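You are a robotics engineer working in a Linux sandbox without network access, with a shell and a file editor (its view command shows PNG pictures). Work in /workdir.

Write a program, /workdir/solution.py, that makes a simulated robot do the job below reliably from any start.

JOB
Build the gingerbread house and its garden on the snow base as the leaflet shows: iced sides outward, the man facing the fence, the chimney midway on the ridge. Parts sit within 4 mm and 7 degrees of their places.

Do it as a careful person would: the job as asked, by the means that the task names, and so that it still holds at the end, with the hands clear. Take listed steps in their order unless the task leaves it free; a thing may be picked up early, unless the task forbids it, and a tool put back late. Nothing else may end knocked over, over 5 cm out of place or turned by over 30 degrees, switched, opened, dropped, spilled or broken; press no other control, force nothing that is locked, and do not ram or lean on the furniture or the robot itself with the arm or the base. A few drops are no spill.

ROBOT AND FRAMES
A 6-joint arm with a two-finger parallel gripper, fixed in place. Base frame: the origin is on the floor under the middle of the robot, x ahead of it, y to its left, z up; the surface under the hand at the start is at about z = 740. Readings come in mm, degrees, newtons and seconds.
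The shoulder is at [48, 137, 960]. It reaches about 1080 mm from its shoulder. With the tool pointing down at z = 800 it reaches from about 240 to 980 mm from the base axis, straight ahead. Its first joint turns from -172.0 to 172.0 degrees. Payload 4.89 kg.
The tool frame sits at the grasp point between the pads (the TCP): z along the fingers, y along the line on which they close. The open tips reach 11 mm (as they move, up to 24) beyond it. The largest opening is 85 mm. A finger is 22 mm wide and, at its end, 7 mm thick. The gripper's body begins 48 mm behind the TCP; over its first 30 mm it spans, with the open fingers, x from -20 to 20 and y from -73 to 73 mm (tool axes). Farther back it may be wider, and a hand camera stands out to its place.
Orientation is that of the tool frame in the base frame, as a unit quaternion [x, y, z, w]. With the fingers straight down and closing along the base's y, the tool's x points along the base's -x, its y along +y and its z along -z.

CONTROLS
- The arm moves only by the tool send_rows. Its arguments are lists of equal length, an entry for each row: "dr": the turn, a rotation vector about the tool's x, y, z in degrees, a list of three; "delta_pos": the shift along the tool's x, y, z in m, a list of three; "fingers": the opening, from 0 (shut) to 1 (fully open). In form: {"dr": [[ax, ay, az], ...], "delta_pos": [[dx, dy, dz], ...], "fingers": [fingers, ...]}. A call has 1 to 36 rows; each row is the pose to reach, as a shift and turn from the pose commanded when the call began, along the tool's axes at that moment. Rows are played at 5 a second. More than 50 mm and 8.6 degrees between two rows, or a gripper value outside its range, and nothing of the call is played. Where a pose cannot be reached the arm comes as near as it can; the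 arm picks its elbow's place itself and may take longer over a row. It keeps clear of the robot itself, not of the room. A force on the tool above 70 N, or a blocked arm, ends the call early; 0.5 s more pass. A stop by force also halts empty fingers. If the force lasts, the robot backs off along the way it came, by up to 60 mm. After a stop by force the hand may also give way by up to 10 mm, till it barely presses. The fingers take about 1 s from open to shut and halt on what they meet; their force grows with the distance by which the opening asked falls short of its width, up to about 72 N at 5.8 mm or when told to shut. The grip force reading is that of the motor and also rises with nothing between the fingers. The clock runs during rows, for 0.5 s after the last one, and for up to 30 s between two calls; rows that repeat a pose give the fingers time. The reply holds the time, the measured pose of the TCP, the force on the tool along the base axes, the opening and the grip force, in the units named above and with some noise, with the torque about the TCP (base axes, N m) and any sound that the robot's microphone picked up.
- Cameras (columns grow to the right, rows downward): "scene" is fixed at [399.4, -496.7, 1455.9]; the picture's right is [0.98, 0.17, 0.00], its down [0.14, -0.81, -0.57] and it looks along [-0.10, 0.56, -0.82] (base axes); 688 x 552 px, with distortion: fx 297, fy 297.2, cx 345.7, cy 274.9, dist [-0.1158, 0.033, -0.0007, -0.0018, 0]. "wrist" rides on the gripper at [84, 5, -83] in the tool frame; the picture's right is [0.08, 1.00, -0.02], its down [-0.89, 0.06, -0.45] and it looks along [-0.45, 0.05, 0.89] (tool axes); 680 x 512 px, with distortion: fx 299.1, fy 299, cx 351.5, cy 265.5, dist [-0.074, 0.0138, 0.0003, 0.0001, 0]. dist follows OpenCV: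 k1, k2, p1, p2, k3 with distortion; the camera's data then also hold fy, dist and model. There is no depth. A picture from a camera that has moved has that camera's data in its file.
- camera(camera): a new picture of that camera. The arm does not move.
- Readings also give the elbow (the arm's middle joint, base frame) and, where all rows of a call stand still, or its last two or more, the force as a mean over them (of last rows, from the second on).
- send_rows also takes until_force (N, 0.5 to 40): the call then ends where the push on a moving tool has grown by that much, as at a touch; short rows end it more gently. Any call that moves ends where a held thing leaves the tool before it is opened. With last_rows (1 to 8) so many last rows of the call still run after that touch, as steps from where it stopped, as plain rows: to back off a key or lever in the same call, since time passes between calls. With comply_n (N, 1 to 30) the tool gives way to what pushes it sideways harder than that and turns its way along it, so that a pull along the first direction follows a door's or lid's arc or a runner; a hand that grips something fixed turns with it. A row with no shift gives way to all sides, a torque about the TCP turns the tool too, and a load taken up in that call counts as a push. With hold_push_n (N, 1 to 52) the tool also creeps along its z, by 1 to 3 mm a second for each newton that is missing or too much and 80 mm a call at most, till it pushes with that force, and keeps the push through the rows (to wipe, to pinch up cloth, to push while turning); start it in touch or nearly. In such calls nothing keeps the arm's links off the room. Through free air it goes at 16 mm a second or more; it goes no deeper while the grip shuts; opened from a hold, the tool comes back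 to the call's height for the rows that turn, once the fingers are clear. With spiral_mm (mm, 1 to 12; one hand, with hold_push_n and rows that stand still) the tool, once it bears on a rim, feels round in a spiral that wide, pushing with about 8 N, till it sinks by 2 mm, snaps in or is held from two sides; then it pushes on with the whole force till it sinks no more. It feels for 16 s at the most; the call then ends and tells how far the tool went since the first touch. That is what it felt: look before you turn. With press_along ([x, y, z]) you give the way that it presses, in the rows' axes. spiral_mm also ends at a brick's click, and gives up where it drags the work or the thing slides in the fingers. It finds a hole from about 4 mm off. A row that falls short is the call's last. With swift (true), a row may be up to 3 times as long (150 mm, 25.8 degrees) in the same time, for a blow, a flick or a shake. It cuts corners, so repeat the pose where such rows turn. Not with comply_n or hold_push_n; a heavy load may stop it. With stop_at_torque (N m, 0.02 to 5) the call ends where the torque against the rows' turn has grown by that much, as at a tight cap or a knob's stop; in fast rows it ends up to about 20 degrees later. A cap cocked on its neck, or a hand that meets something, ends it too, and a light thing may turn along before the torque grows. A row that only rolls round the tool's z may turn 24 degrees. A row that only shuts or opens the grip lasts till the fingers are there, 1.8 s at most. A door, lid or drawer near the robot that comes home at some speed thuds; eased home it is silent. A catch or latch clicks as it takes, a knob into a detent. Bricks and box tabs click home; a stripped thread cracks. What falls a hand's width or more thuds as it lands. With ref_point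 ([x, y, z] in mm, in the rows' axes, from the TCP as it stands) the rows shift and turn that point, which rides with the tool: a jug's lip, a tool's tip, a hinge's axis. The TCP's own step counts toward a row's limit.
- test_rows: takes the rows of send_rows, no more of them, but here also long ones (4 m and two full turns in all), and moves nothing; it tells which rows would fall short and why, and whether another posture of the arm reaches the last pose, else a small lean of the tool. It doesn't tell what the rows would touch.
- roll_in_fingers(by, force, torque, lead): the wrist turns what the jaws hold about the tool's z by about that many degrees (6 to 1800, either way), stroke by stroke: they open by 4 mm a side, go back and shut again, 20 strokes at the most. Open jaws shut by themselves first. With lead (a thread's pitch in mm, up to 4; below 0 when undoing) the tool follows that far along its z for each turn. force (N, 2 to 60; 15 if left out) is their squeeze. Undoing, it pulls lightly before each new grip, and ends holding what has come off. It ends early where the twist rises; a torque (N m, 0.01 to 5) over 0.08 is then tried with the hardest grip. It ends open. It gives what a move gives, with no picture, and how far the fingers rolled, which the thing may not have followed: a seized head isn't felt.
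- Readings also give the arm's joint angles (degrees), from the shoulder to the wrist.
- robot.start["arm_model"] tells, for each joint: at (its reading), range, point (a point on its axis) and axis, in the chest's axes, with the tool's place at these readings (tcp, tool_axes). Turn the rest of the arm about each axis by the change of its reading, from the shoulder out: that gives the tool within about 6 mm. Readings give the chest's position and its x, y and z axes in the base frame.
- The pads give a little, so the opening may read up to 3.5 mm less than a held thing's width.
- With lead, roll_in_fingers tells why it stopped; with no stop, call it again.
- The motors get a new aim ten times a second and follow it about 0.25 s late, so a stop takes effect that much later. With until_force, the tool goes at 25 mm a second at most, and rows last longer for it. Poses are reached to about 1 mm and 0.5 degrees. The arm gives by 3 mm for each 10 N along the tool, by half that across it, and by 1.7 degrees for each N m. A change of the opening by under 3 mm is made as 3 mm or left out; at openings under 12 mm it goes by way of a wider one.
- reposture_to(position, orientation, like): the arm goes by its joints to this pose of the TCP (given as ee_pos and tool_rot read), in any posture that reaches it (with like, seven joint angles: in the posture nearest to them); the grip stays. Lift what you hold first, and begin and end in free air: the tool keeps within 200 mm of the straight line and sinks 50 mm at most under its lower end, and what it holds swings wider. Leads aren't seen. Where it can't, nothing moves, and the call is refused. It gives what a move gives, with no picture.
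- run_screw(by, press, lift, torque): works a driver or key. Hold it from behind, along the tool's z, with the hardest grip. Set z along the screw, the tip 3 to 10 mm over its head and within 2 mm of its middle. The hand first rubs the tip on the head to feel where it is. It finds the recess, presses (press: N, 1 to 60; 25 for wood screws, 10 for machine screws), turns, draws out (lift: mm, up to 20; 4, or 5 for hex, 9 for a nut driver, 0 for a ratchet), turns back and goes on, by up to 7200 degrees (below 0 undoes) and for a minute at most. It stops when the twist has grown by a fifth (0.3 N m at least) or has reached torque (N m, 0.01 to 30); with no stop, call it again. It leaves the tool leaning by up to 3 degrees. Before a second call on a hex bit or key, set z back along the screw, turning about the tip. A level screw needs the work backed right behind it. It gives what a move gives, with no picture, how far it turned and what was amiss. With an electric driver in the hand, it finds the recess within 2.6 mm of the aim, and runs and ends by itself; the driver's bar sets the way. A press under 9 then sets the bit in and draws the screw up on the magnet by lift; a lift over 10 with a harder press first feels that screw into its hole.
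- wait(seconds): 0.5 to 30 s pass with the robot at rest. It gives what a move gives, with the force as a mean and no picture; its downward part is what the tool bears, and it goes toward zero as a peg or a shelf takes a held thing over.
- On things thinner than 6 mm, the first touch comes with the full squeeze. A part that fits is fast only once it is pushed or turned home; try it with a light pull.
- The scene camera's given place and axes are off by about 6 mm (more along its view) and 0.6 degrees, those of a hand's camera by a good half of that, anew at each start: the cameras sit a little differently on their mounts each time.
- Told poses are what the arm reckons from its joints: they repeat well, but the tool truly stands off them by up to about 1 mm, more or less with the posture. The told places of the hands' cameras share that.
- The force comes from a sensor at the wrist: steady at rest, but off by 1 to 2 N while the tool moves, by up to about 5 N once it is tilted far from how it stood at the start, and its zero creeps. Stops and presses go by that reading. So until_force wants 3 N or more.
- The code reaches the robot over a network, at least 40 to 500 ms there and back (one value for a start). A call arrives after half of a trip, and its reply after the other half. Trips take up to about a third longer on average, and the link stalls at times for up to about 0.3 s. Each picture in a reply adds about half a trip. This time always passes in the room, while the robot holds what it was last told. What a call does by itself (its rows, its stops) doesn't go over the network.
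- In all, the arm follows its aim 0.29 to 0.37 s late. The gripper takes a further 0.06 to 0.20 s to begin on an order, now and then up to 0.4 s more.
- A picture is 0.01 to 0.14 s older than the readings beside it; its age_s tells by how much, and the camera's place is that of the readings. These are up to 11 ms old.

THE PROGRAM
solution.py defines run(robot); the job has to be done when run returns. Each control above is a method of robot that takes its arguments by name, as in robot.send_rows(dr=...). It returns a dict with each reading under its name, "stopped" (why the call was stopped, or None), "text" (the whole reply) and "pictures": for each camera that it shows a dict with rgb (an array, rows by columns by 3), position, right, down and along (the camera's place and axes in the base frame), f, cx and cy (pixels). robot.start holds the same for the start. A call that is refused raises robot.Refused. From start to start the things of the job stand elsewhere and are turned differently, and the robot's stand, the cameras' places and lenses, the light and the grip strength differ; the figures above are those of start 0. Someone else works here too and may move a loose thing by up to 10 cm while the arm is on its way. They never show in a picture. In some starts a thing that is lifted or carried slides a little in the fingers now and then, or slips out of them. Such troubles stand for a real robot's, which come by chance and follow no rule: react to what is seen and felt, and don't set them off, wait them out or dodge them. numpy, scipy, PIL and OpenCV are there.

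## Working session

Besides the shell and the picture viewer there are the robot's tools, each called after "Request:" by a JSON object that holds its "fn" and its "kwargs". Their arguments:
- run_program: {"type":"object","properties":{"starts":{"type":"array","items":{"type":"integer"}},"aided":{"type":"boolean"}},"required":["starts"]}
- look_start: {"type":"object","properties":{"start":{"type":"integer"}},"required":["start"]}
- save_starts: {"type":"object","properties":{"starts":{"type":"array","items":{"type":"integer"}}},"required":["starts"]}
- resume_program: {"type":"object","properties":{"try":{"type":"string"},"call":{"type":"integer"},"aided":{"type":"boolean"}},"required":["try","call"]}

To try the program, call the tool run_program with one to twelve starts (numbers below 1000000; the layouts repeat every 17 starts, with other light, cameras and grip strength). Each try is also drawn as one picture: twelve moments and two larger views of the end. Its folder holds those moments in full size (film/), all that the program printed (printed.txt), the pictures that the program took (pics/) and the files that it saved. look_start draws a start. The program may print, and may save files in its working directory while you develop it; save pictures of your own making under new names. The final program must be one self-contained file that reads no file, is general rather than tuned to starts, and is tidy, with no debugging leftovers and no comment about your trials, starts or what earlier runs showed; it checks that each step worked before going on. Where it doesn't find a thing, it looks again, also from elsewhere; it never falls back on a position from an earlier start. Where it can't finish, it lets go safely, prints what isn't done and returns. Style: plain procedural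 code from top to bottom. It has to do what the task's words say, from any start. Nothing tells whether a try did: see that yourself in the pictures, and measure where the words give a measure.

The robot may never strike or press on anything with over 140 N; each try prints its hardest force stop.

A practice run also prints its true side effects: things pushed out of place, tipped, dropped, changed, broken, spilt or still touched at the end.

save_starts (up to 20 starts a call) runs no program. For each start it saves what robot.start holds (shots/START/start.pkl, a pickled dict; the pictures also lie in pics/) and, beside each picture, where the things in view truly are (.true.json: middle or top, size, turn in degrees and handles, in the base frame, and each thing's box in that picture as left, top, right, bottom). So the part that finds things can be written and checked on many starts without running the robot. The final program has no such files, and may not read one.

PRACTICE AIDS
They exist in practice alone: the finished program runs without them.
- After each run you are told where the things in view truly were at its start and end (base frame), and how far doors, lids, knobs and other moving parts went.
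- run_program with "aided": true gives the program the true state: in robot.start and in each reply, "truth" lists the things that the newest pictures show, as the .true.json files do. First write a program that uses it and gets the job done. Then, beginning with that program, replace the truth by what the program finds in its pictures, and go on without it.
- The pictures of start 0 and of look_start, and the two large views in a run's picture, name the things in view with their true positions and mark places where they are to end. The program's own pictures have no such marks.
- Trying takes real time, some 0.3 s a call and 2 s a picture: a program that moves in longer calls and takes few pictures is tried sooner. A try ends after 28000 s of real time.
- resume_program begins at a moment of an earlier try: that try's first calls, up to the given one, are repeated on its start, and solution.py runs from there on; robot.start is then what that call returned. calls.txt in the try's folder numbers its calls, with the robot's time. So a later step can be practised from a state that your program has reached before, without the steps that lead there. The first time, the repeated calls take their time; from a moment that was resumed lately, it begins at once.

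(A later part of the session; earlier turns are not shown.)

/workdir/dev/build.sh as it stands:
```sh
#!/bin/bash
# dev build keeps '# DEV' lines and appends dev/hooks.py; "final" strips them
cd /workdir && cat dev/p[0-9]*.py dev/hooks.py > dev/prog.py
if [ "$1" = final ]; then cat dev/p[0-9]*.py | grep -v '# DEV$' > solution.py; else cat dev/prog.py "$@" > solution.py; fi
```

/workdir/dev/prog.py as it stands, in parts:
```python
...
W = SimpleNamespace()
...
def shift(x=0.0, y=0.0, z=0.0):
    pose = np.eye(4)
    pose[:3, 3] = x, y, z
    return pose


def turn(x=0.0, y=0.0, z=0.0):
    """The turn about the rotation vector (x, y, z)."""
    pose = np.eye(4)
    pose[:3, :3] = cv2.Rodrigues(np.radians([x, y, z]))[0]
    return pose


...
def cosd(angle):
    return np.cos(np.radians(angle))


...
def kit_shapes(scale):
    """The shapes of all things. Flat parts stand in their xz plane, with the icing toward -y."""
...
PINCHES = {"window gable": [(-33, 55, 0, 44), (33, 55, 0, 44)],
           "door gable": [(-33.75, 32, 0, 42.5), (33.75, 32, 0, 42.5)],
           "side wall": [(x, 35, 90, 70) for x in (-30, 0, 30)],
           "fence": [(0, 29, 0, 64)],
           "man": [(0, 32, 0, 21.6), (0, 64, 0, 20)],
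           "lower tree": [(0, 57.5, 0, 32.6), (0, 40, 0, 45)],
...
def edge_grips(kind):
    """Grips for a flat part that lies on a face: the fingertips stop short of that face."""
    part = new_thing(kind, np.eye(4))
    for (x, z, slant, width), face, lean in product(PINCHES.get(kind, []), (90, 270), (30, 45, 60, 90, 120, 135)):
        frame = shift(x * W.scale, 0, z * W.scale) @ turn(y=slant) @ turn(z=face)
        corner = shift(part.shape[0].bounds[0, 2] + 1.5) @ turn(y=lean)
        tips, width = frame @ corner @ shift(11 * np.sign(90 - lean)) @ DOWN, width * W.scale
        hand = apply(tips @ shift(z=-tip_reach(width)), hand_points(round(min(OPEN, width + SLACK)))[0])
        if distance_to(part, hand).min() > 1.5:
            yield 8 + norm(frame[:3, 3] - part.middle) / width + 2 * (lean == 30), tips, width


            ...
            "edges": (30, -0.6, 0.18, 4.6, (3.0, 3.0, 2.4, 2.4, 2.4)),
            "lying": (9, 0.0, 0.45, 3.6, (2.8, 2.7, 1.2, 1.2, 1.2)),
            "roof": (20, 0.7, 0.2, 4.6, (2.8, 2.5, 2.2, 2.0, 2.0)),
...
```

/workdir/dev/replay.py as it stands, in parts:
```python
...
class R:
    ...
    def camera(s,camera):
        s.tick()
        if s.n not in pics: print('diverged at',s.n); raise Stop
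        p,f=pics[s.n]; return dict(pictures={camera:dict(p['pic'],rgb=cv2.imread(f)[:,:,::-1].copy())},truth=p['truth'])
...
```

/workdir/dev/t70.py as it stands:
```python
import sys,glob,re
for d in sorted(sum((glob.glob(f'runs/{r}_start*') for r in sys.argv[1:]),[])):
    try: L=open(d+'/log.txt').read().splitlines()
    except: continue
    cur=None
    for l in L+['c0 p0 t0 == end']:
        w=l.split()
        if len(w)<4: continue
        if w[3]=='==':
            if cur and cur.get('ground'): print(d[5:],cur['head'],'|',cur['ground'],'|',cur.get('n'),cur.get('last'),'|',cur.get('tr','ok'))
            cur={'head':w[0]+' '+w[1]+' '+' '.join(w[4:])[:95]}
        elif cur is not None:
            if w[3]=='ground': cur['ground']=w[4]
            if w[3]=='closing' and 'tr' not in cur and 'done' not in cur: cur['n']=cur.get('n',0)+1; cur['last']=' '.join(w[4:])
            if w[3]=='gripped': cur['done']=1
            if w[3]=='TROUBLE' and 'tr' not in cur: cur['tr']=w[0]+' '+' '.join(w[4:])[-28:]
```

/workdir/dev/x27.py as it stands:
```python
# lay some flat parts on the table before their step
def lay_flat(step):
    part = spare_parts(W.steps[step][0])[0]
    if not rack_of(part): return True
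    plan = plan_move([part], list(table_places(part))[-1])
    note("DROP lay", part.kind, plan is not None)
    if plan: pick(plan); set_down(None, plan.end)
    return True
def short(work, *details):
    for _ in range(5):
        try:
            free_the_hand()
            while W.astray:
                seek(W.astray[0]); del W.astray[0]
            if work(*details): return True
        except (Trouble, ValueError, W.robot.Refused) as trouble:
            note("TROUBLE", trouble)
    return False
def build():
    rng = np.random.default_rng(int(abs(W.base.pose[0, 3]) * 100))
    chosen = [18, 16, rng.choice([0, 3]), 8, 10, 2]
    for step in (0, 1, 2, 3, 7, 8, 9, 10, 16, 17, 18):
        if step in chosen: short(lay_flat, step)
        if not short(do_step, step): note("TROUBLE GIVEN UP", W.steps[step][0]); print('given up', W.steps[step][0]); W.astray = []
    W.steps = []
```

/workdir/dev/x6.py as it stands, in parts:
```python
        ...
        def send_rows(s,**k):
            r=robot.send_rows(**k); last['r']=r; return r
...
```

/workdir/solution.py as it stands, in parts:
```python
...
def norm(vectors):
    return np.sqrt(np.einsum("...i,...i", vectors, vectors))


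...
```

```bash
cd /workdir && f(){ awk -v a=$2 -v b=$3 '{c=substr($1,2)+0} c>=a&&c<=b&&/closing/{printf "%s:%s/%s ",$5,$6,$7} c>=a&&c<=b&&/ground|before/{print $0}' runs/055_start$1/log.txt; echo; }; f 291 120 149; f 291 190 218; f 291 557 587;f 291 616 646; f 299 512 542; f 299 587 617; f 291 913 929; f 299 934 957
cat > dev/x26.py <<'E'
import numpy as np
from scipy.spatial.transform import Rotation
def run(robot):
    R=Rotation.from_quat(robot.start['tool_rot']).as_matrix()
    along=np.cross(R[:,1],(0,0,1)); along*=np.sign(along@R[:,2])
    def rows(d, opening, n=4, **k):
        return robot.send_rows(dr=[[0,0,0]]*n, delta_pos=[(R.T@np.array(d,float)/1000).tolist()]*n, fingers=[opening/85.0]*n, **k)
    p0=np.array(robot.start['ee_pos'])
    width=42.76
    def pic(tag,r):
        c=robot.camera(camera='wrist')
        T=[t for t in c.get('truth') or [] if np.linalg.norm(np.subtract(t['centre'],r['ee_pos']))<55]
        print(tag,'%.1f %.1f'%((r['ee_pos']-p0)@along,r['ee_pos'][2]),r['grip_width'],r['finger_force'],[round(float((t['centre']-p0)@along),1) for t in T])
    pic('start',robot.start)
    for k in range(3):
        rows(along*(2 if k else 0),width+3.5)
        pic('close',rows((0,0,0),width-0.9))
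        print([robot.wait(seconds=0.5)['finger_force'] for _ in range(3)])
        rows((0,0,0),width+3.5)
        pic('close',rows((0,0,0),width-0.9))
        rows((0,0,0),width+3.5)
E
cp dev/x26.py solution.py
```

```text
c125 p56 t284 before T[0.4 -0.3 -1.6]/0
c128 p56 t290 ground -1.20 -1.20 0.70 [-0.3 -1.0 1.6]
0.00:46.50/0.00 0.45:46.50/0.10 0.90:45.60/1.40 1.35:45.60/0.90 1.80:50.70/1.40 2.25:44.10/0.10 2.70:44.10/0.00 3.15:43.20/0.60 3.60:43.20/0.10 
c195 p78 t433 before T[0.5 0.3 -1.9]/0
c199 p78 t442 ground -3.25 -3.25 1.21 [0.4 -0.3 1.5]
0.00:46.50/0.00 0.45:46.50/0.00 0.90:45.30/0.10 1.35:45.30/0.00 1.80:44.40/0.00 2.25:44.40/0.60 2.70:43.20/0.50 3.15:43.50/0.40 3.60:42.90/1.50 
c562 p153 t1171 before T[0.5 -0.9 0.6]/0
c566 p153 t1179 ground -2.07 -2.07 0.43 [-0.3 0.2 2.8]
0.00:34.80/2.50 0.45:33.60/0.10 0.90:33.60/0.00 1.35:33.60/0.10 1.80:32.40/0.10 2.25:32.40/0.10 2.70:31.50/0.10 3.15:31.50/0.50 3.60:30.30/0.10 
c621 p169 t1281 before T[0.8 -0.9 0.7]/0
c625 p169 t1289 ground -2.47 -2.47 0.43 [-0.8 -0.1 1.6]
0.00:34.50/0.10 0.45:34.50/0.10 0.90:33.30/0.00 1.35:33.30/0.10 1.80:32.40/0.00 2.25:32.40/0.10 2.70:31.20/0.00 3.15:31.20/0.00 3.60:30.30/0.00 
c517 p151 t1114 before T[0.4 1.2 0.9]/0
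c521 p151 t1122 ground -3.28 -3.28 0.99 [-1.7 0.7 1.3]
0.00:43.60/0.70 0.45:42.40/0.00 0.90:41.60/0.20 1.35:41.60/0.00 1.80:41.60/0.00 2.25:40.40/0.10 2.70:40.40/0.00 3.15:39.60/0.00 3.60:39.60/0.10 
c592 p175 t1261 before T[1.0 1.2 1.4]/0
c596 p175 t1270 ground -3.28 -3.28 0.99 [-1.3 0.7 0.8]
0.00:43.60/0.50 0.45:42.40/0.10 0.90:42.40/0.00 1.35:41.20/0.20 1.80:41.20/0.10 2.25:40.40/0.00 2.70:40.40/0.20 3.15:39.60/0.10 3.60:39.60/0.00 
c918 p250 t1884 before T[0.5 -1.0 1.4]/1
c922 p250 t1892 ground -5.90 -5.59 0.58 [-0.6 0.1 1.4]
0.00:33.90/1.00 0.45:33.90/1.30 0.90:33.60/2.90 
c940 p280 t1985 before T[-0.2 0.4 1.2]/1
c944 p280 t1994 ground -5.49 -5.44 0.46 [-2.0 -0.3 0.8]
0.00:30.40/0.00 0.45:30.40/0.00 0.90:29.60/0.10 1.35:29.60/0.30 1.80:29.20/1.70 2.25:28.80/2.60 
```

Request:
{"fn": "resume_program", "kwargs": {"try": "055_start299", "call": 522, "aided": true}}

```text
start 299: the program ran to its end; ended at 1164 s after 31 calls; force stops 0; side effects: the hand isn't clear of house trunk0; picture: runs/056_start299/film.png
truly, at the start (base frame, mm): snow base middle [522.0, 331.0, 744.0], turned -108.0 degrees; window gable middle [847.0, 530.0, 795.0], turned 82.0 degrees; door gable middle [811.0, 535.0, 795.0], turned 82.0 degrees; side wall middle [775.0, 540.0, 773.0], turned 82.0 degrees; roof panel middle [473.0, 601.0, 746.0], turned 64.0 degrees; lower tree half middle [824.0, 70.0, 774.0], turned 75.0 degrees; upper tree half middle [801.0, -12.0, 773.0], turned -105.0 degrees; biscuit fence middle [754.0, 89.0, 760.0], turned 75.0 degrees; cake pop middle [651.0, -131.0, 743.0], turned 53.0 degrees; side wall middle [740.0, 545.0, 773.0], turned 82.0 degrees; roof panel middle [594.0, 15.0, 746.0], turned -103.0 degrees; lower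 tree half middle [789.0, 80.0, 774.0], turned 75.0 degrees; upper tree half middle [766.0, -2.0, 773.0], turned -105.0 degrees; biscuit fence middle [720.0, 99.0, 760.0], turned 75.0 degrees; cake pop middle [426.0, 48.0, 743.0], turned 147.0 degrees; gingerbread man middle [732.0, 7.0, 774.0], turned 75.0 degrees
truly, at the end (base frame, mm): snow base middle [522.0, 331.0, 744.0], turned -108.0 degrees; window gable middle [615.0, 300.0, 797.0], turned 72.0 degrees; door gable middle [515.0, 333.0, 797.0], turned -108.0 degrees; side wall middle [550.0, 270.0, 774.0], turned -18.0 degrees; roof panel middle [473.0, 601.0, 746.0], turned 64.0 degrees; lower tree half middle [759.0, 267.0, 738.0], turned 21.0 degrees; upper tree half middle [801.0, -12.0, 773.0], turned -105.0 degrees; biscuit fence middle [754.0, 89.0, 760.0], turned 75.0 degrees; cake pop middle [651.0, -131.0, 743.0], turned 53.0 degrees; side wall middle [580.0, 363.0, 774.0], turned 162.0 degrees; roof panel middle [594.0, 15.0, 746.0], turned -103.0 degrees; lower tree half middle [598.0, 414.0, 775.0], turned 72.0 degrees; upper tree half middle [766.0, -2.0, 773.0], turned -105.0 degrees; biscuit fence middle [720.0, 99.0, 760.0], turned 75.0 degrees; cake pop middle [426.0, 48.0, 743.0], turned 147.0 degrees; gingerbread man middle [732.0, 7.0, 774.0], turned 75.0 degrees
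start 0.0 759.8 51.2 0.0 [11.4]
close -0.0 760.2 42.4 0.5 [11.4]
[0.1, 0.0, 0.0]
close -0.0 760.2 42.4 0.1 [11.4]
close 1.9 760.2 42.4 0.1 [11.4]
[0.1, 0.0, 0.0]
close 1.9 760.2 42.4 0.0 [11.4]
close 3.8 760.3 42.4 0.1 [11.4]
[0.1, 0.1, 0.1]
close 3.8 760.3 42.4 0.0 [11.4]
```

```bash
cd /workdir && python3 - <<'E'
s=open('dev/x26.py').read()
i=s.index("    for k in range(3):")
s=s[:i]+'''    for k,off in enumerate((4,-2,-2,-2)):
        rows(along*off,width+4.5)
        pic('close',rows((0,0,0),width-1.9))
        print([robot.wait(seconds=0.5)['finger_force'] for _ in range(3)])
        rows((0,0,0),width+4.5)
'''
open('dev/x26.py','w').write(s)
E
cp dev/x26.py solution.py
```

```text
(no output)
```

Request:
{"fn": "resume_program", "kwargs": {"try": "055_start299", "call": 522, "aided": true}}

```text
start 299: the program ran to its end; ended at 1162 s after 29 calls; force stops 0; side effects: the hand isn't clear of house trunk0; picture: runs/057_start299/film.png
truly, at the start (base frame, mm): snow base middle [522.0, 331.0, 744.0], turned -108.0 degrees; window gable middle [847.0, 530.0, 795.0], turned 82.0 degrees; door gable middle [811.0, 535.0, 795.0], turned 82.0 degrees; side wall middle [775.0, 540.0, 773.0], turned 82.0 degrees; roof panel middle [473.0, 601.0, 746.0], turned 64.0 degrees; lower tree half middle [824.0, 70.0, 774.0], turned 75.0 degrees; upper tree half middle [801.0, -12.0, 773.0], turned -105.0 degrees; biscuit fence middle [754.0, 89.0, 760.0], turned 75.0 degrees; cake pop middle [651.0, -131.0, 743.0], turned 53.0 degrees; side wall middle [740.0, 545.0, 773.0], turned 82.0 degrees; roof panel middle [594.0, 15.0, 746.0], turned -103.0 degrees; lower tree half middle [789.0, 80.0, 774.0], turned 75.0 degrees; upper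 tree half middle [766.0, -2.0, 773.0], turned -105.0 degrees; biscuit fence middle [720.0, 99.0, 760.0], turned 75.0 degrees; cake pop middle [426.0, 48.0, 743.0], turned 147.0 degrees; gingerbread man middle [732.0, 7.0, 774.0], turned 75.0 degrees
truly, at the end (base frame, mm): snow base middle [522.0, 331.0, 744.0], turned -108.0 degrees; window gable middle [615.0, 300.0, 797.0], turned 72.0 degrees; door gable middle [515.0, 333.0, 797.0], turned -108.0 degrees; side wall middle [550.0, 270.0, 774.0], turned -18.0 degrees; roof panel middle [473.0, 601.0, 746.0], turned 64.0 degrees; lower tree half middle [759.0, 269.0, 738.0], turned 21.0 degrees; upper tree half middle [801.0, -12.0, 773.0], turned -105.0 degrees; biscuit fence middle [754.0, 89.0, 760.0], turned 75.0 degrees; cake pop middle [651.0, -131.0, 743.0], turned 53.0 degrees; side wall middle [580.0, 363.0, 774.0], turned 162.0 degrees; roof panel middle [594.0, 15.0, 746.0], turned -103.0 degrees; lower tree half middle [598.0, 414.0, 775.0], turned 72.0 degrees; upper tree half middle [766.0, -2.0, 773.0], turned -105.0 degrees; biscuit fence middle [720.0, 99.0, 760.0], turned 75.0 degrees; cake pop middle [426.0, 48.0, 743.0], turned 147.0 degrees; gingerbread man middle [732.0, 7.0, 774.0], turned 75.0 degrees
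start 0.0 759.8 51.2 0.0 [11.4]
close 3.9 760.0 41.6 5.8 [11.4]
[5.8, 5.5, 5.9]
close 1.9 760.2 42.0 4.1 [11.4]
[3.5, 4.1, 4.3]
close 0.1 759.7 41.6 5.3 [11.4]
[5.4, 5.4, 5.1]
close -2.1 759.5 41.2 0.1 [13.2]
[0.1, 0.1, 0.0]
```

```bash
cd /workdir && python3 - <<'E'
def sub(f,a,b):
    s=open(f).read(); assert s.count(a)==1,(f,a,s.count(a)); open(f,'w').write(s.replace(a,b))
P8='dev/p8_plan.py';P9='dev/p9_job.py'
sub(P8,'corner = shift(part.shape[0].bounds[0, 2] + 1.5) @ turn(y=lean)','corner = shift(part.shape[0].bounds[0, 2] + 1.5, 0, -3.5 * cosd(lean)) @ turn(y=lean)')
sub(P8,'[(-33.75, 32, 0, 42.5), (33.75, 32, 0, 42.5)]','[(-33.75, 39, 0, 42.5), (33.75, 39, 0, 42.5)]')
sub(P8,'[(0, 29, 0, 64)]','[(0, 31.5, 0, 64)]')
sub(P8,'(0, 32, 0, 21.6)','(0, 33.5, 0, 21)')
sub(P9,'(2.8, 2.7, 1.2, 1.2, 1.2)','(1.8, 1.3, 1.0, 1.0, 1.0)')
s=open('dev/x27.py').read()
s=s.replace("W.astray = []\n","W.astray = []; break\n")
open('dev/x27.py','w').write(s)
E
dev/build.sh dev/x27.py; tail -5 solution.py; cd dev; python3 - <<'E'
from prog import *
for s in (0.92,1.06):
  W.scale=s; W.shapes=kit_shapes(s)
  for kind in ('man','window gable','door gable','upper tree','lower tree','fence'):
    print(kind,' '.join('%d/%.1f'%(w,t[2,2]) for c,t,w in edge_grips(kind) if t[1,2]>0))
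E
```

```text
    chosen = [18, 16, rng.choice([0, 3]), 8, 10, 2]
    for step in (0, 1, 2, 3, 7, 8, 9, 10, 16, 17, 18):
        if step in chosen: short(lay_flat, step)
        if not short(do_step, step): note("TROUBLE GIVEN UP", W.steps[step][0]); print('given up', W.steps[step][0]); W.astray = []; break
    W.steps = []
man 19/-0.7 19/-0.5 18/-0.9 18/-0.7 18/-0.5 18/0.5 18/0.7
window gable 40/-0.9 40/-0.7 40/-0.5 40/0.5 40/0.7 40/-0.9 40/-0.7 40/-0.5 40/0.5 40/0.7
door gable 39/-0.9 39/-0.7 39/-0.5 39/0.7 39/-0.9 39/-0.7 39/-0.5 39/0.7
upper tree 29/-0.9 29/-0.7 29/-0.5 29/0.5 29/0.7 41/-0.9 41/-0.7 41/-0.5 41/-0.0 41/0.5 41/0.7
lower tree 29/-0.9 29/-0.7 29/-0.5 29/0.5 29/0.7 41/-0.9 41/-0.7 41/-0.5 41/-0.0 41/0.5 41/0.7
fence 58/-0.9 58/-0.7 58/-0.5 58/-0.0 58/0.5 58/0.7
man 22/-0.7 22/-0.5 21/-0.9 21/-0.7 21/-0.5 21/-0.0 21/0.5 21/0.7
window gable 46/-0.9 46/-0.7 46/-0.5 46/-0.0 46/0.5 46/0.7 46/-0.9 46/-0.7 46/-0.5 46/-0.0 46/0.5 46/0.7
door gable 45/-0.9 45/-0.7 45/-0.5 45/0.7 45/-0.9 45/-0.7 45/-0.5 45/0.7
upper tree 33/-0.9 33/-0.7 33/-0.5 33/0.5 33/0.7 47/-0.9 47/-0.7 47/-0.5 47/-0.0 47/0.5 47/0.7
lower tree 34/-0.9 34/-0.7 34/-0.5 34/0.5 34/0.7 47/-0.9 47/-0.7 47/-0.5 47/-0.0 47/0.5 47/0.7
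fence 67/-0.9 67/-0.7 67/-0.5 67/-0.0 67/0.5 67/0.7
```

Request:
{"fn": "run_program", "kwargs": {"starts": [291,299,296,301], "aided": true}}

```text
start 291: the program ran to its end; ended at 1874 s after 887 calls; force stops 0; side effects: house crown0 broken; house man broken; picture: runs/058_start291/film.png
truly, at the start (base frame, mm): snow base middle [586.0, 346.0, 750.0], turned -70.0 degrees; window gable middle [704.0, 643.0, 807.0], turned -82.0 degrees; door gable middle [743.0, 648.0, 807.0], turned -82.0 degrees; side wall middle [664.0, 637.0, 781.0], turned 98.0 degrees; roof panel middle [529.0, 636.0, 752.0], turned -84.0 degrees; lower tree half middle [767.0, 148.0, 782.0], turned 94.0 degrees; upper tree half middle [774.0, 54.0, 781.0], turned -86.0 degrees; biscuit fence middle [687.0, 142.0, 768.0], turned 94.0 degrees; cake pop middle [568.0, 31.0, 748.0], turned 156.0 degrees; side wall middle [625.0, 632.0, 781.0], turned 98.0 degrees; roof panel middle [424.0, 62.0, 752.0], turned -34.0 degrees; lower tree half middle [727.0, 145.0, 782.0], turned 94.0 degrees; upper tree half middle [734.0, 51.0, 781.0], turned -86.0 degrees; biscuit fence middle [647.0, 139.0, 768.0], turned 94.0 degrees; cake pop middle [546.0, -61.0, 748.0], turned 22.0 degrees; gingerbread man middle [694.0, 48.0, 783.0], turned 94.0 degrees
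truly, at the end (base frame, mm): snow base middle [585.0, 344.0, 750.0], turned -70.0 degrees; window gable middle [687.0, 381.0, 809.0], turned 110.0 degrees; door gable middle [579.0, 342.0, 809.0], turned -70.0 degrees; side wall middle [651.0, 311.0, 783.0], turned 20.0 degrees; roof panel middle [529.0, 636.0, 752.0], turned -84.0 degrees; lower tree half middle [593.0, 468.0, 784.0], turned 110.0 degrees; upper tree half middle [673.0, 255.0, 802.0], turned -159.0 degrees; biscuit fence middle [506.0, 250.0, 770.0], turned 110.0 degrees; cake pop middle [568.0, 31.0, 748.0], turned 156.0 degrees; side wall middle [614.0, 413.0, 783.0], turned -160.0 degrees; roof panel middle [424.0, 62.0, 752.0], turned -34.0 degrees; lower tree half middle [672.0, 255.0, 784.0], turned -69.0 degrees; upper tree half middle [593.0, 467.0, 802.0], turned 20.0 degrees; biscuit fence middle [464.0, 364.0, 770.0], turned 110.0 degrees; cake pop middle [546.0, -61.0, 748.0], turned 22.0 degrees; gingerbread man middle [567.0, 238.0, 786.0], turned -69.0 degrees
The house and its garden are built.
real 2567 cpu 226 troubles 0

start 299: the program ran to its end; ended at 1148 s after 485 calls; force stops 0; side effects: none; picture: runs/058_start299/film.png
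truly, at the start (base frame, mm): snow base middle [522.0, 331.0, 744.0], turned -108.0 degrees; window gable middle [847.0, 530.0, 795.0], turned 82.0 degrees; door gable middle [811.0, 535.0, 795.0], turned 82.0 degrees; side wall middle [775.0, 540.0, 773.0], turned 82.0 degrees; roof panel middle [473.0, 601.0, 746.0], turned 64.0 degrees; lower tree half middle [824.0, 70.0, 774.0], turned 75.0 degrees; upper tree half middle [801.0, -12.0, 773.0], turned -105.0 degrees; biscuit fence middle [754.0, 89.0, 760.0], turned 75.0 degrees; cake pop middle [651.0, -131.0, 743.0], turned 53.0 degrees; side wall middle [740.0, 545.0, 773.0], turned 82.0 degrees; roof panel middle [594.0, 15.0, 746.0], turned -103.0 degrees; lower tree half middle [789.0, 80.0, 774.0], turned 75.0 degrees; upper tree half middle [766.0, -2.0, 773.0], turned -105.0 degrees; biscuit fence middle [720.0, 99.0, 760.0], turned 75.0 degrees; cake pop middle [426.0, 48.0, 743.0], turned 147.0 degrees; gingerbread man middle [732.0, 7.0, 774.0], turned 75.0 degrees
truly, at the end (base frame, mm): snow base middle [522.0, 331.0, 744.0], turned -108.0 degrees; window gable middle [615.0, 300.0, 797.0], turned 72.0 degrees; door gable middle [625.0, 545.0, 795.0], turned 94.0 degrees; side wall middle [548.0, 539.0, 784.0], turned 4.0 degrees; roof panel middle [473.0, 601.0, 746.0], turned 64.0 degrees; lower tree half middle [824.0, 70.0, 774.0], turned 75.0 degrees; upper tree half middle [801.0, -12.0, 773.0], turned -105.0 degrees; biscuit fence middle [754.0, 89.0, 760.0], turned 75.0 degrees; cake pop middle [651.0, -131.0, 743.0], turned 53.0 degrees; side wall middle [581.0, 363.0, 774.0], turned 162.0 degrees; roof panel middle [594.0, 15.0, 746.0], turned -103.0 degrees; lower tree half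 middle [789.0, 80.0, 774.0], turned 75.0 degrees; upper tree half middle [766.0, -2.0, 773.0], turned -105.0 degrees; biscuit fence middle [720.0, 99.0, 760.0], turned 75.0 degrees; cake pop middle [426.0, 48.0, 743.0], turned 147.0 degrees; gingerbread man middle [732.0, 7.0, 774.0], turned 75.0 degrees
given up side wall
The house and its garden are built.
real 1449 cpu 194 troubles 4

start 296: the program ran to its end; ended at 1336 s after 573 calls; force stops 0; side effects: none; picture: runs/058_start296/film.png
truly, at the start (base frame, mm): snow base middle [618.0, 459.0, 748.0], turned -99.0 degrees; window gable middle [677.0, 766.0, 802.0], turned 110.0 degrees; door gable middle [713.0, 778.0, 802.0], turned 110.0 degrees; side wall middle [641.0, 753.0, 778.0], turned 110.0 degrees; roof panel middle [288.0, 652.0, 750.0], turned -83.0 degrees; lower tree half middle [750.0, 219.0, 779.0], turned 106.0 degrees; upper tree half middle [774.0, 133.0, 778.0], turned -74.0 degrees; biscuit fence middle [677.0, 198.0, 765.0], turned 106.0 degrees; cake pop middle [368.0, 522.0, 747.0], turned 33.0 degrees; side wall middle [606.0, 740.0, 778.0], turned 110.0 degrees; roof panel middle [521.0, 140.0, 750.0], turned 180.0 degrees; lower tree half middle [713.0, 209.0, 779.0], turned 106.0 degrees; upper tree half middle [738.0, 122.0, 778.0], turned -74.0 degrees; biscuit fence middle [641.0, 188.0, 765.0], turned 106.0 degrees; cake pop middle [408.0, 368.0, 747.0], turned 13.0 degrees; gingerbread man middle [701.0, 112.0, 780.0], turned 106.0 degrees
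truly, at the end (base frame, mm): snow base middle [618.0, 460.0, 748.0], turned -99.0 degrees; window gable middle [720.0, 444.0, 804.0], turned 81.0 degrees; door gable middle [605.0, 457.0, 760.0], turned -126.0 degrees; side wall middle [658.0, 402.0, 780.0], turned -9.0 degrees; roof panel middle [288.0, 652.0, 750.0], turned -83.0 degrees; lower tree half middle [750.0, 219.0, 779.0], turned 106.0 degrees; upper tree half middle [774.0, 133.0, 778.0], turned -74.0 degrees; biscuit fence middle [677.0, 198.0, 765.0], turned 106.0 degrees; cake pop middle [368.0, 522.0, 747.0], turned 33.0 degrees; side wall middle [673.0, 503.0, 780.0], turned 171.0 degrees; roof panel middle [521.0, 140.0, 750.0], turned 180.0 degrees; lower tree half middle [713.0, 209.0, 779.0], turned 106.0 degrees; upper tree half middle [738.0, 122.0, 778.0], turned -74.0 degrees; biscuit fence middle [641.0, 188.0, 765.0], turned 106.0 degrees; cake pop middle [408.0, 368.0, 747.0], turned 13.0 degrees; gingerbread man middle [701.0, 112.0, 780.0], turned 106.0 degrees
given up door gable
The house and its garden are built.
real 1891 cpu 165 troubles 6

start 301: the program ran to its end; ended at 1629 s after 805 calls; force stops 0; side effects: none; picture: runs/058_start301/film.png
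truly, at the start (base frame, mm): snow base middle [762.0, 134.0, 740.0], turned -91.0 degrees; window gable middle [889.0, 421.0, 792.0], turned 86.0 degrees; door gable middle [852.0, 424.0, 792.0], turned 86.0 degrees; side wall middle [816.0, 427.0, 769.0], turned 86.0 degrees; roof panel middle [590.0, 347.0, 742.0], turned -118.0 degrees; lower tree half middle [838.0, -115.0, 770.0], turned -109.0 degrees; upper tree half middle [814.0, -198.0, 769.0], turned -107.0 degrees; biscuit fence middle [769.0, -94.0, 756.0], turned 73.0 degrees; cake pop middle [607.0, -168.0, 739.0], turned 155.0 degrees; side wall middle [780.0, 429.0, 769.0], turned 86.0 degrees; roof panel middle [549.0, 17.0, 742.0], turned 164.0 degrees; lower tree half middle [804.0, -105.0, 770.0], turned 73.0 degrees; upper tree half middle [779.0, -187.0, 769.0], turned -107.0 degrees; biscuit fence middle [734.0, -84.0, 756.0], turned 73.0 degrees; cake pop middle [722.0, -326.0, 739.0], turned 86.0 degrees; gingerbread man middle [744.0, -177.0, 771.0], turned 73.0 degrees
truly, at the end (base frame, mm): snow base middle [762.0, 134.0, 740.0], turned -91.0 degrees; window gable middle [861.0, 132.0, 794.0], turned 89.0 degrees; door gable middle [755.0, 134.0, 794.0], turned -91.0 degrees; side wall middle [807.0, 84.0, 771.0], turned -1.0 degrees; roof panel middle [590.0, 347.0, 742.0], turned -118.0 degrees; lower tree half middle [564.0, 148.0, 734.0], turned -28.0 degrees; upper tree half middle [814.0, -196.0, 769.0], turned -106.0 degrees; biscuit fence middle [769.0, -93.0, 756.0], turned 74.0 degrees; cake pop middle [607.0, -168.0, 739.0], turned 155.0 degrees; side wall middle [808.0, 182.0, 771.0], turned 179.0 degrees; roof panel middle [549.0, 17.0, 742.0], turned 164.0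 degrees; lower tree half middle [810.0, 236.0, 772.0], turned 89.0 degrees; upper tree half middle [779.0, -186.0, 769.0], turned -106.0 degrees; biscuit fence middle [734.0, -83.0, 756.0], turned 74.0 degrees; cake pop middle [722.0, -326.0, 739.0], turned 86.0 degrees; gingerbread man middle [744.0, -176.0, 771.0], turned 74.0 degrees
given up lower tree
The house and its garden are built.
real 2226 cpu 221 troubles 5
```

```bash
cd /workdir && ls dev tmp | head -150 && python3 dev/t70.py 058
```

```text
dev:
ba.py
build.sh
c11.py
crop.py
data.py
drops.py
ed.py
endviews.py
grips.py
grips2.py
hooks.py
judge.py
ladder.py
lint.py
m1.py
m2.py
m3.py
mont.py
odd.py
p1_motion.py
p2_shapes.py
p3_vision.py
p4_finding.py
p5_things.py
p6_travel.py
p7_icing.py
p8_plan.py
p9_job.py
prog.py
replay.py
seq.py
show.py
stats.py
story.py
t1.py
t10.py
t11.py
t12.py
t13.py
t14.py
t15.py
t16.py
t17.py
t18.py
t19.py
t2.py
t20.py
t21.py
t22.py
t23.py
t24.py
t25.py
t26.py
t27.py
t28.py
t29.py
t3.py
t30.py
t31.py
t32.py
t33.py
t34.py
t35.py
t36.py
t37.py
t38.py
t39.py
t4.py
t40.py
t41.py
t42.py
t43.py
t44.py
t45.py
t46.py
t47.py
t48.py
t49.py
t5.py
t50.py
t51.py
t52.py
t6.py
t60.py
t61.py
t62.py
t63.py
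t7.py
t70.py
t71.py
t72.py
t73.py
t74.py
t8.py
t9.py
x1.py
x10.py
x11.py
x12.py
x13.py
x14.py
x15.py
x16.py
x17.py
x18.py
x19.py
x2.py
x20.py
x21.py
x22.py
x23.py
x24.py
x25.py
x26.py
x27.py
x3.py
x4.py
x5.py
x6.py
x7.py
x8.py
x9.py
xbuild.py
xlib.py

tmp:
a.png
b.png
bak1
bak2
bak3
bak4
bak5
bak9
basetop.npy
cal.pkl
cols.pkl
end_045_start286.png
end_045_start287.png
end_045_start288.png
end_045_start289.png
end_045_start290.png
end_045_start291.png
end_045_start292.png
end_045_start293.png
end_045_start294.png
end_045_start295.png
final1.py
final2.py
058_start291 c121 p54 PARK window gable None 12.58 46.29 [0.0 0.0 1.0] [29.1 7.6 -13.4] [-42.0 47.7 39.4] | -0.58 | 5 1.80 45.30 2.70 | ok
058_start291 c271 p88 PARK side wall wall rack 11.10 73.64 [-1.0 -0.0 -0.0] [44.1 9.8 -9.9] [37.7 -26.5 -149.9] | -3.58 | 5 1.80 71.10 5.80 | ok
058_start291 c469 p127 lower tree 20.02 [-0.0 -6.9 48.4] [-14.5 -58.9 -73.2] [29.4 5.8 -9.9] 34.30 | -2.31 | 1 0.00 34.80 3.80 | ok
058_start291 c584 p157 upper tree 12.20 [0.0 3.9 10.6] [-1.1 -45.0 91.5] [-23.1 39.9 56.5] 47.34 | -2.77 | 9 3.60 44.10 1.60 | ok
058_start291 c681 p182 man 15.08 [-0.0 -3.1 53.2] [29.1 7.5 166.8] [59.1 13.0 -7.5] 21.04 | -2.15 | 3 0.90 20.70 2.60 | ok
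058_start291 c846 p218 fence 9.46 [-0.0 -0.4 21.6] [-3.9 -44.9 -84.5] [44.7 6.8 -6.7] 67.33 | -2.83 | 3 0.90 66.90 3.10 | ok
058_start296 c185 p66 PARK side wall wall rack 11.13 69.80 [-1.0 -0.0 -0.0] [15.5 42.8 112.2] [40.5 -21.6 23.8] | -2.91 | 5 1.80 68.40 1.60 | ok
058_start296 c318 p99 door gable 12.98 [33.8 -4.4 27.3] [-32.7 -32.8 -40.2] [34.0 -31.5 37.8] 42.38 | -3.14 | 4 1.35 41.00 3.10 | c410 not seen home
058_start296 c442 p130 PARK door gable None 12.45 42.38 [0.0 0.0 1.0] [-16.4 25.5 -124.4] [23.4 57.0 117.3] | -2.18 | 4 1.35 41.00 1.90 | c465 urned too far in the fingers
058_start296 c475 p136 door gable 12.99 [33.8 -4.4 27.3] [37.3 -27.2 -149.1] [34.3 -31.3 37.8] 42.38 | -2.64 | 4 1.35 41.00 2.50 | c501 urned too far in the fingers
058_start296 c507 p141 door gable 12.99 [33.8 -4.4 27.3] [37.7 -26.6 -149.9] [34.6 -31.0 37.3] 42.38 | -2.94 | 4 1.35 41.40 2.20 | c571 not seen home
058_start299 c115 p52 window gable 12.51 [33.0 -2.1 42.1] [-22.5 -20.4 139.9] [-56.9 23.2 14.3] 41.80 | -1.97 | 5 1.80 40.40 2.90 | ok
058_start299 c256 p84 PARK side wall wall rack 11.10 66.50 [-1.0 0.0 -0.0] [-23.3 39.6 56.0] [34.4 -31.3 37.3] | -3.92 | 4 1.35 65.60 1.60 | ok
058_start301 c121 p52 PARK window gable None 12.57 42.21 [0.0 0.0 1.0] [13.6 27.0 118.0] [-18.3 -58.2 111.3] | -2.91 | 3 0.90 41.60 3.20 | ok
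058_start301 c267 p86 PARK side wall wall rack 11.53 67.15 [-1.0 0.0 0.0] [42.4 16.7 -17.5] [39.9 -22.8 -155.3] | -4.27 | 3 0.90 66.50 2.80 | ok
058_start301 c475 p125 PARK lower tree figure rack 11.97 43.17 [0.0 0.0 1.0] [-5.0 -44.8 -82.9] [44.7 1.5 -1.4] | 1.26 | 9 3.60 40.00 0.10 | c505 t get hold of the lower tree
058_start301 c534 p141 PARK lower tree figure rack 11.98 43.17 [0.0 0.0 1.0] [-4.1 -44.9 -84.2] [44.9 1.5 -1.4] | -3.09 | 3 0.90 43.20 2.20 | c582 the lower tree slipped out
058_start301 c652 p163 PARK lower tree figure rack 11.97 43.17 [-0.0 0.0 1.0] [13.6 43.3 109.4] [44.8 1.4 -1.4] | -3.69 | 2 0.45 43.20 3.30 | c712 the lower tree slipped out
```

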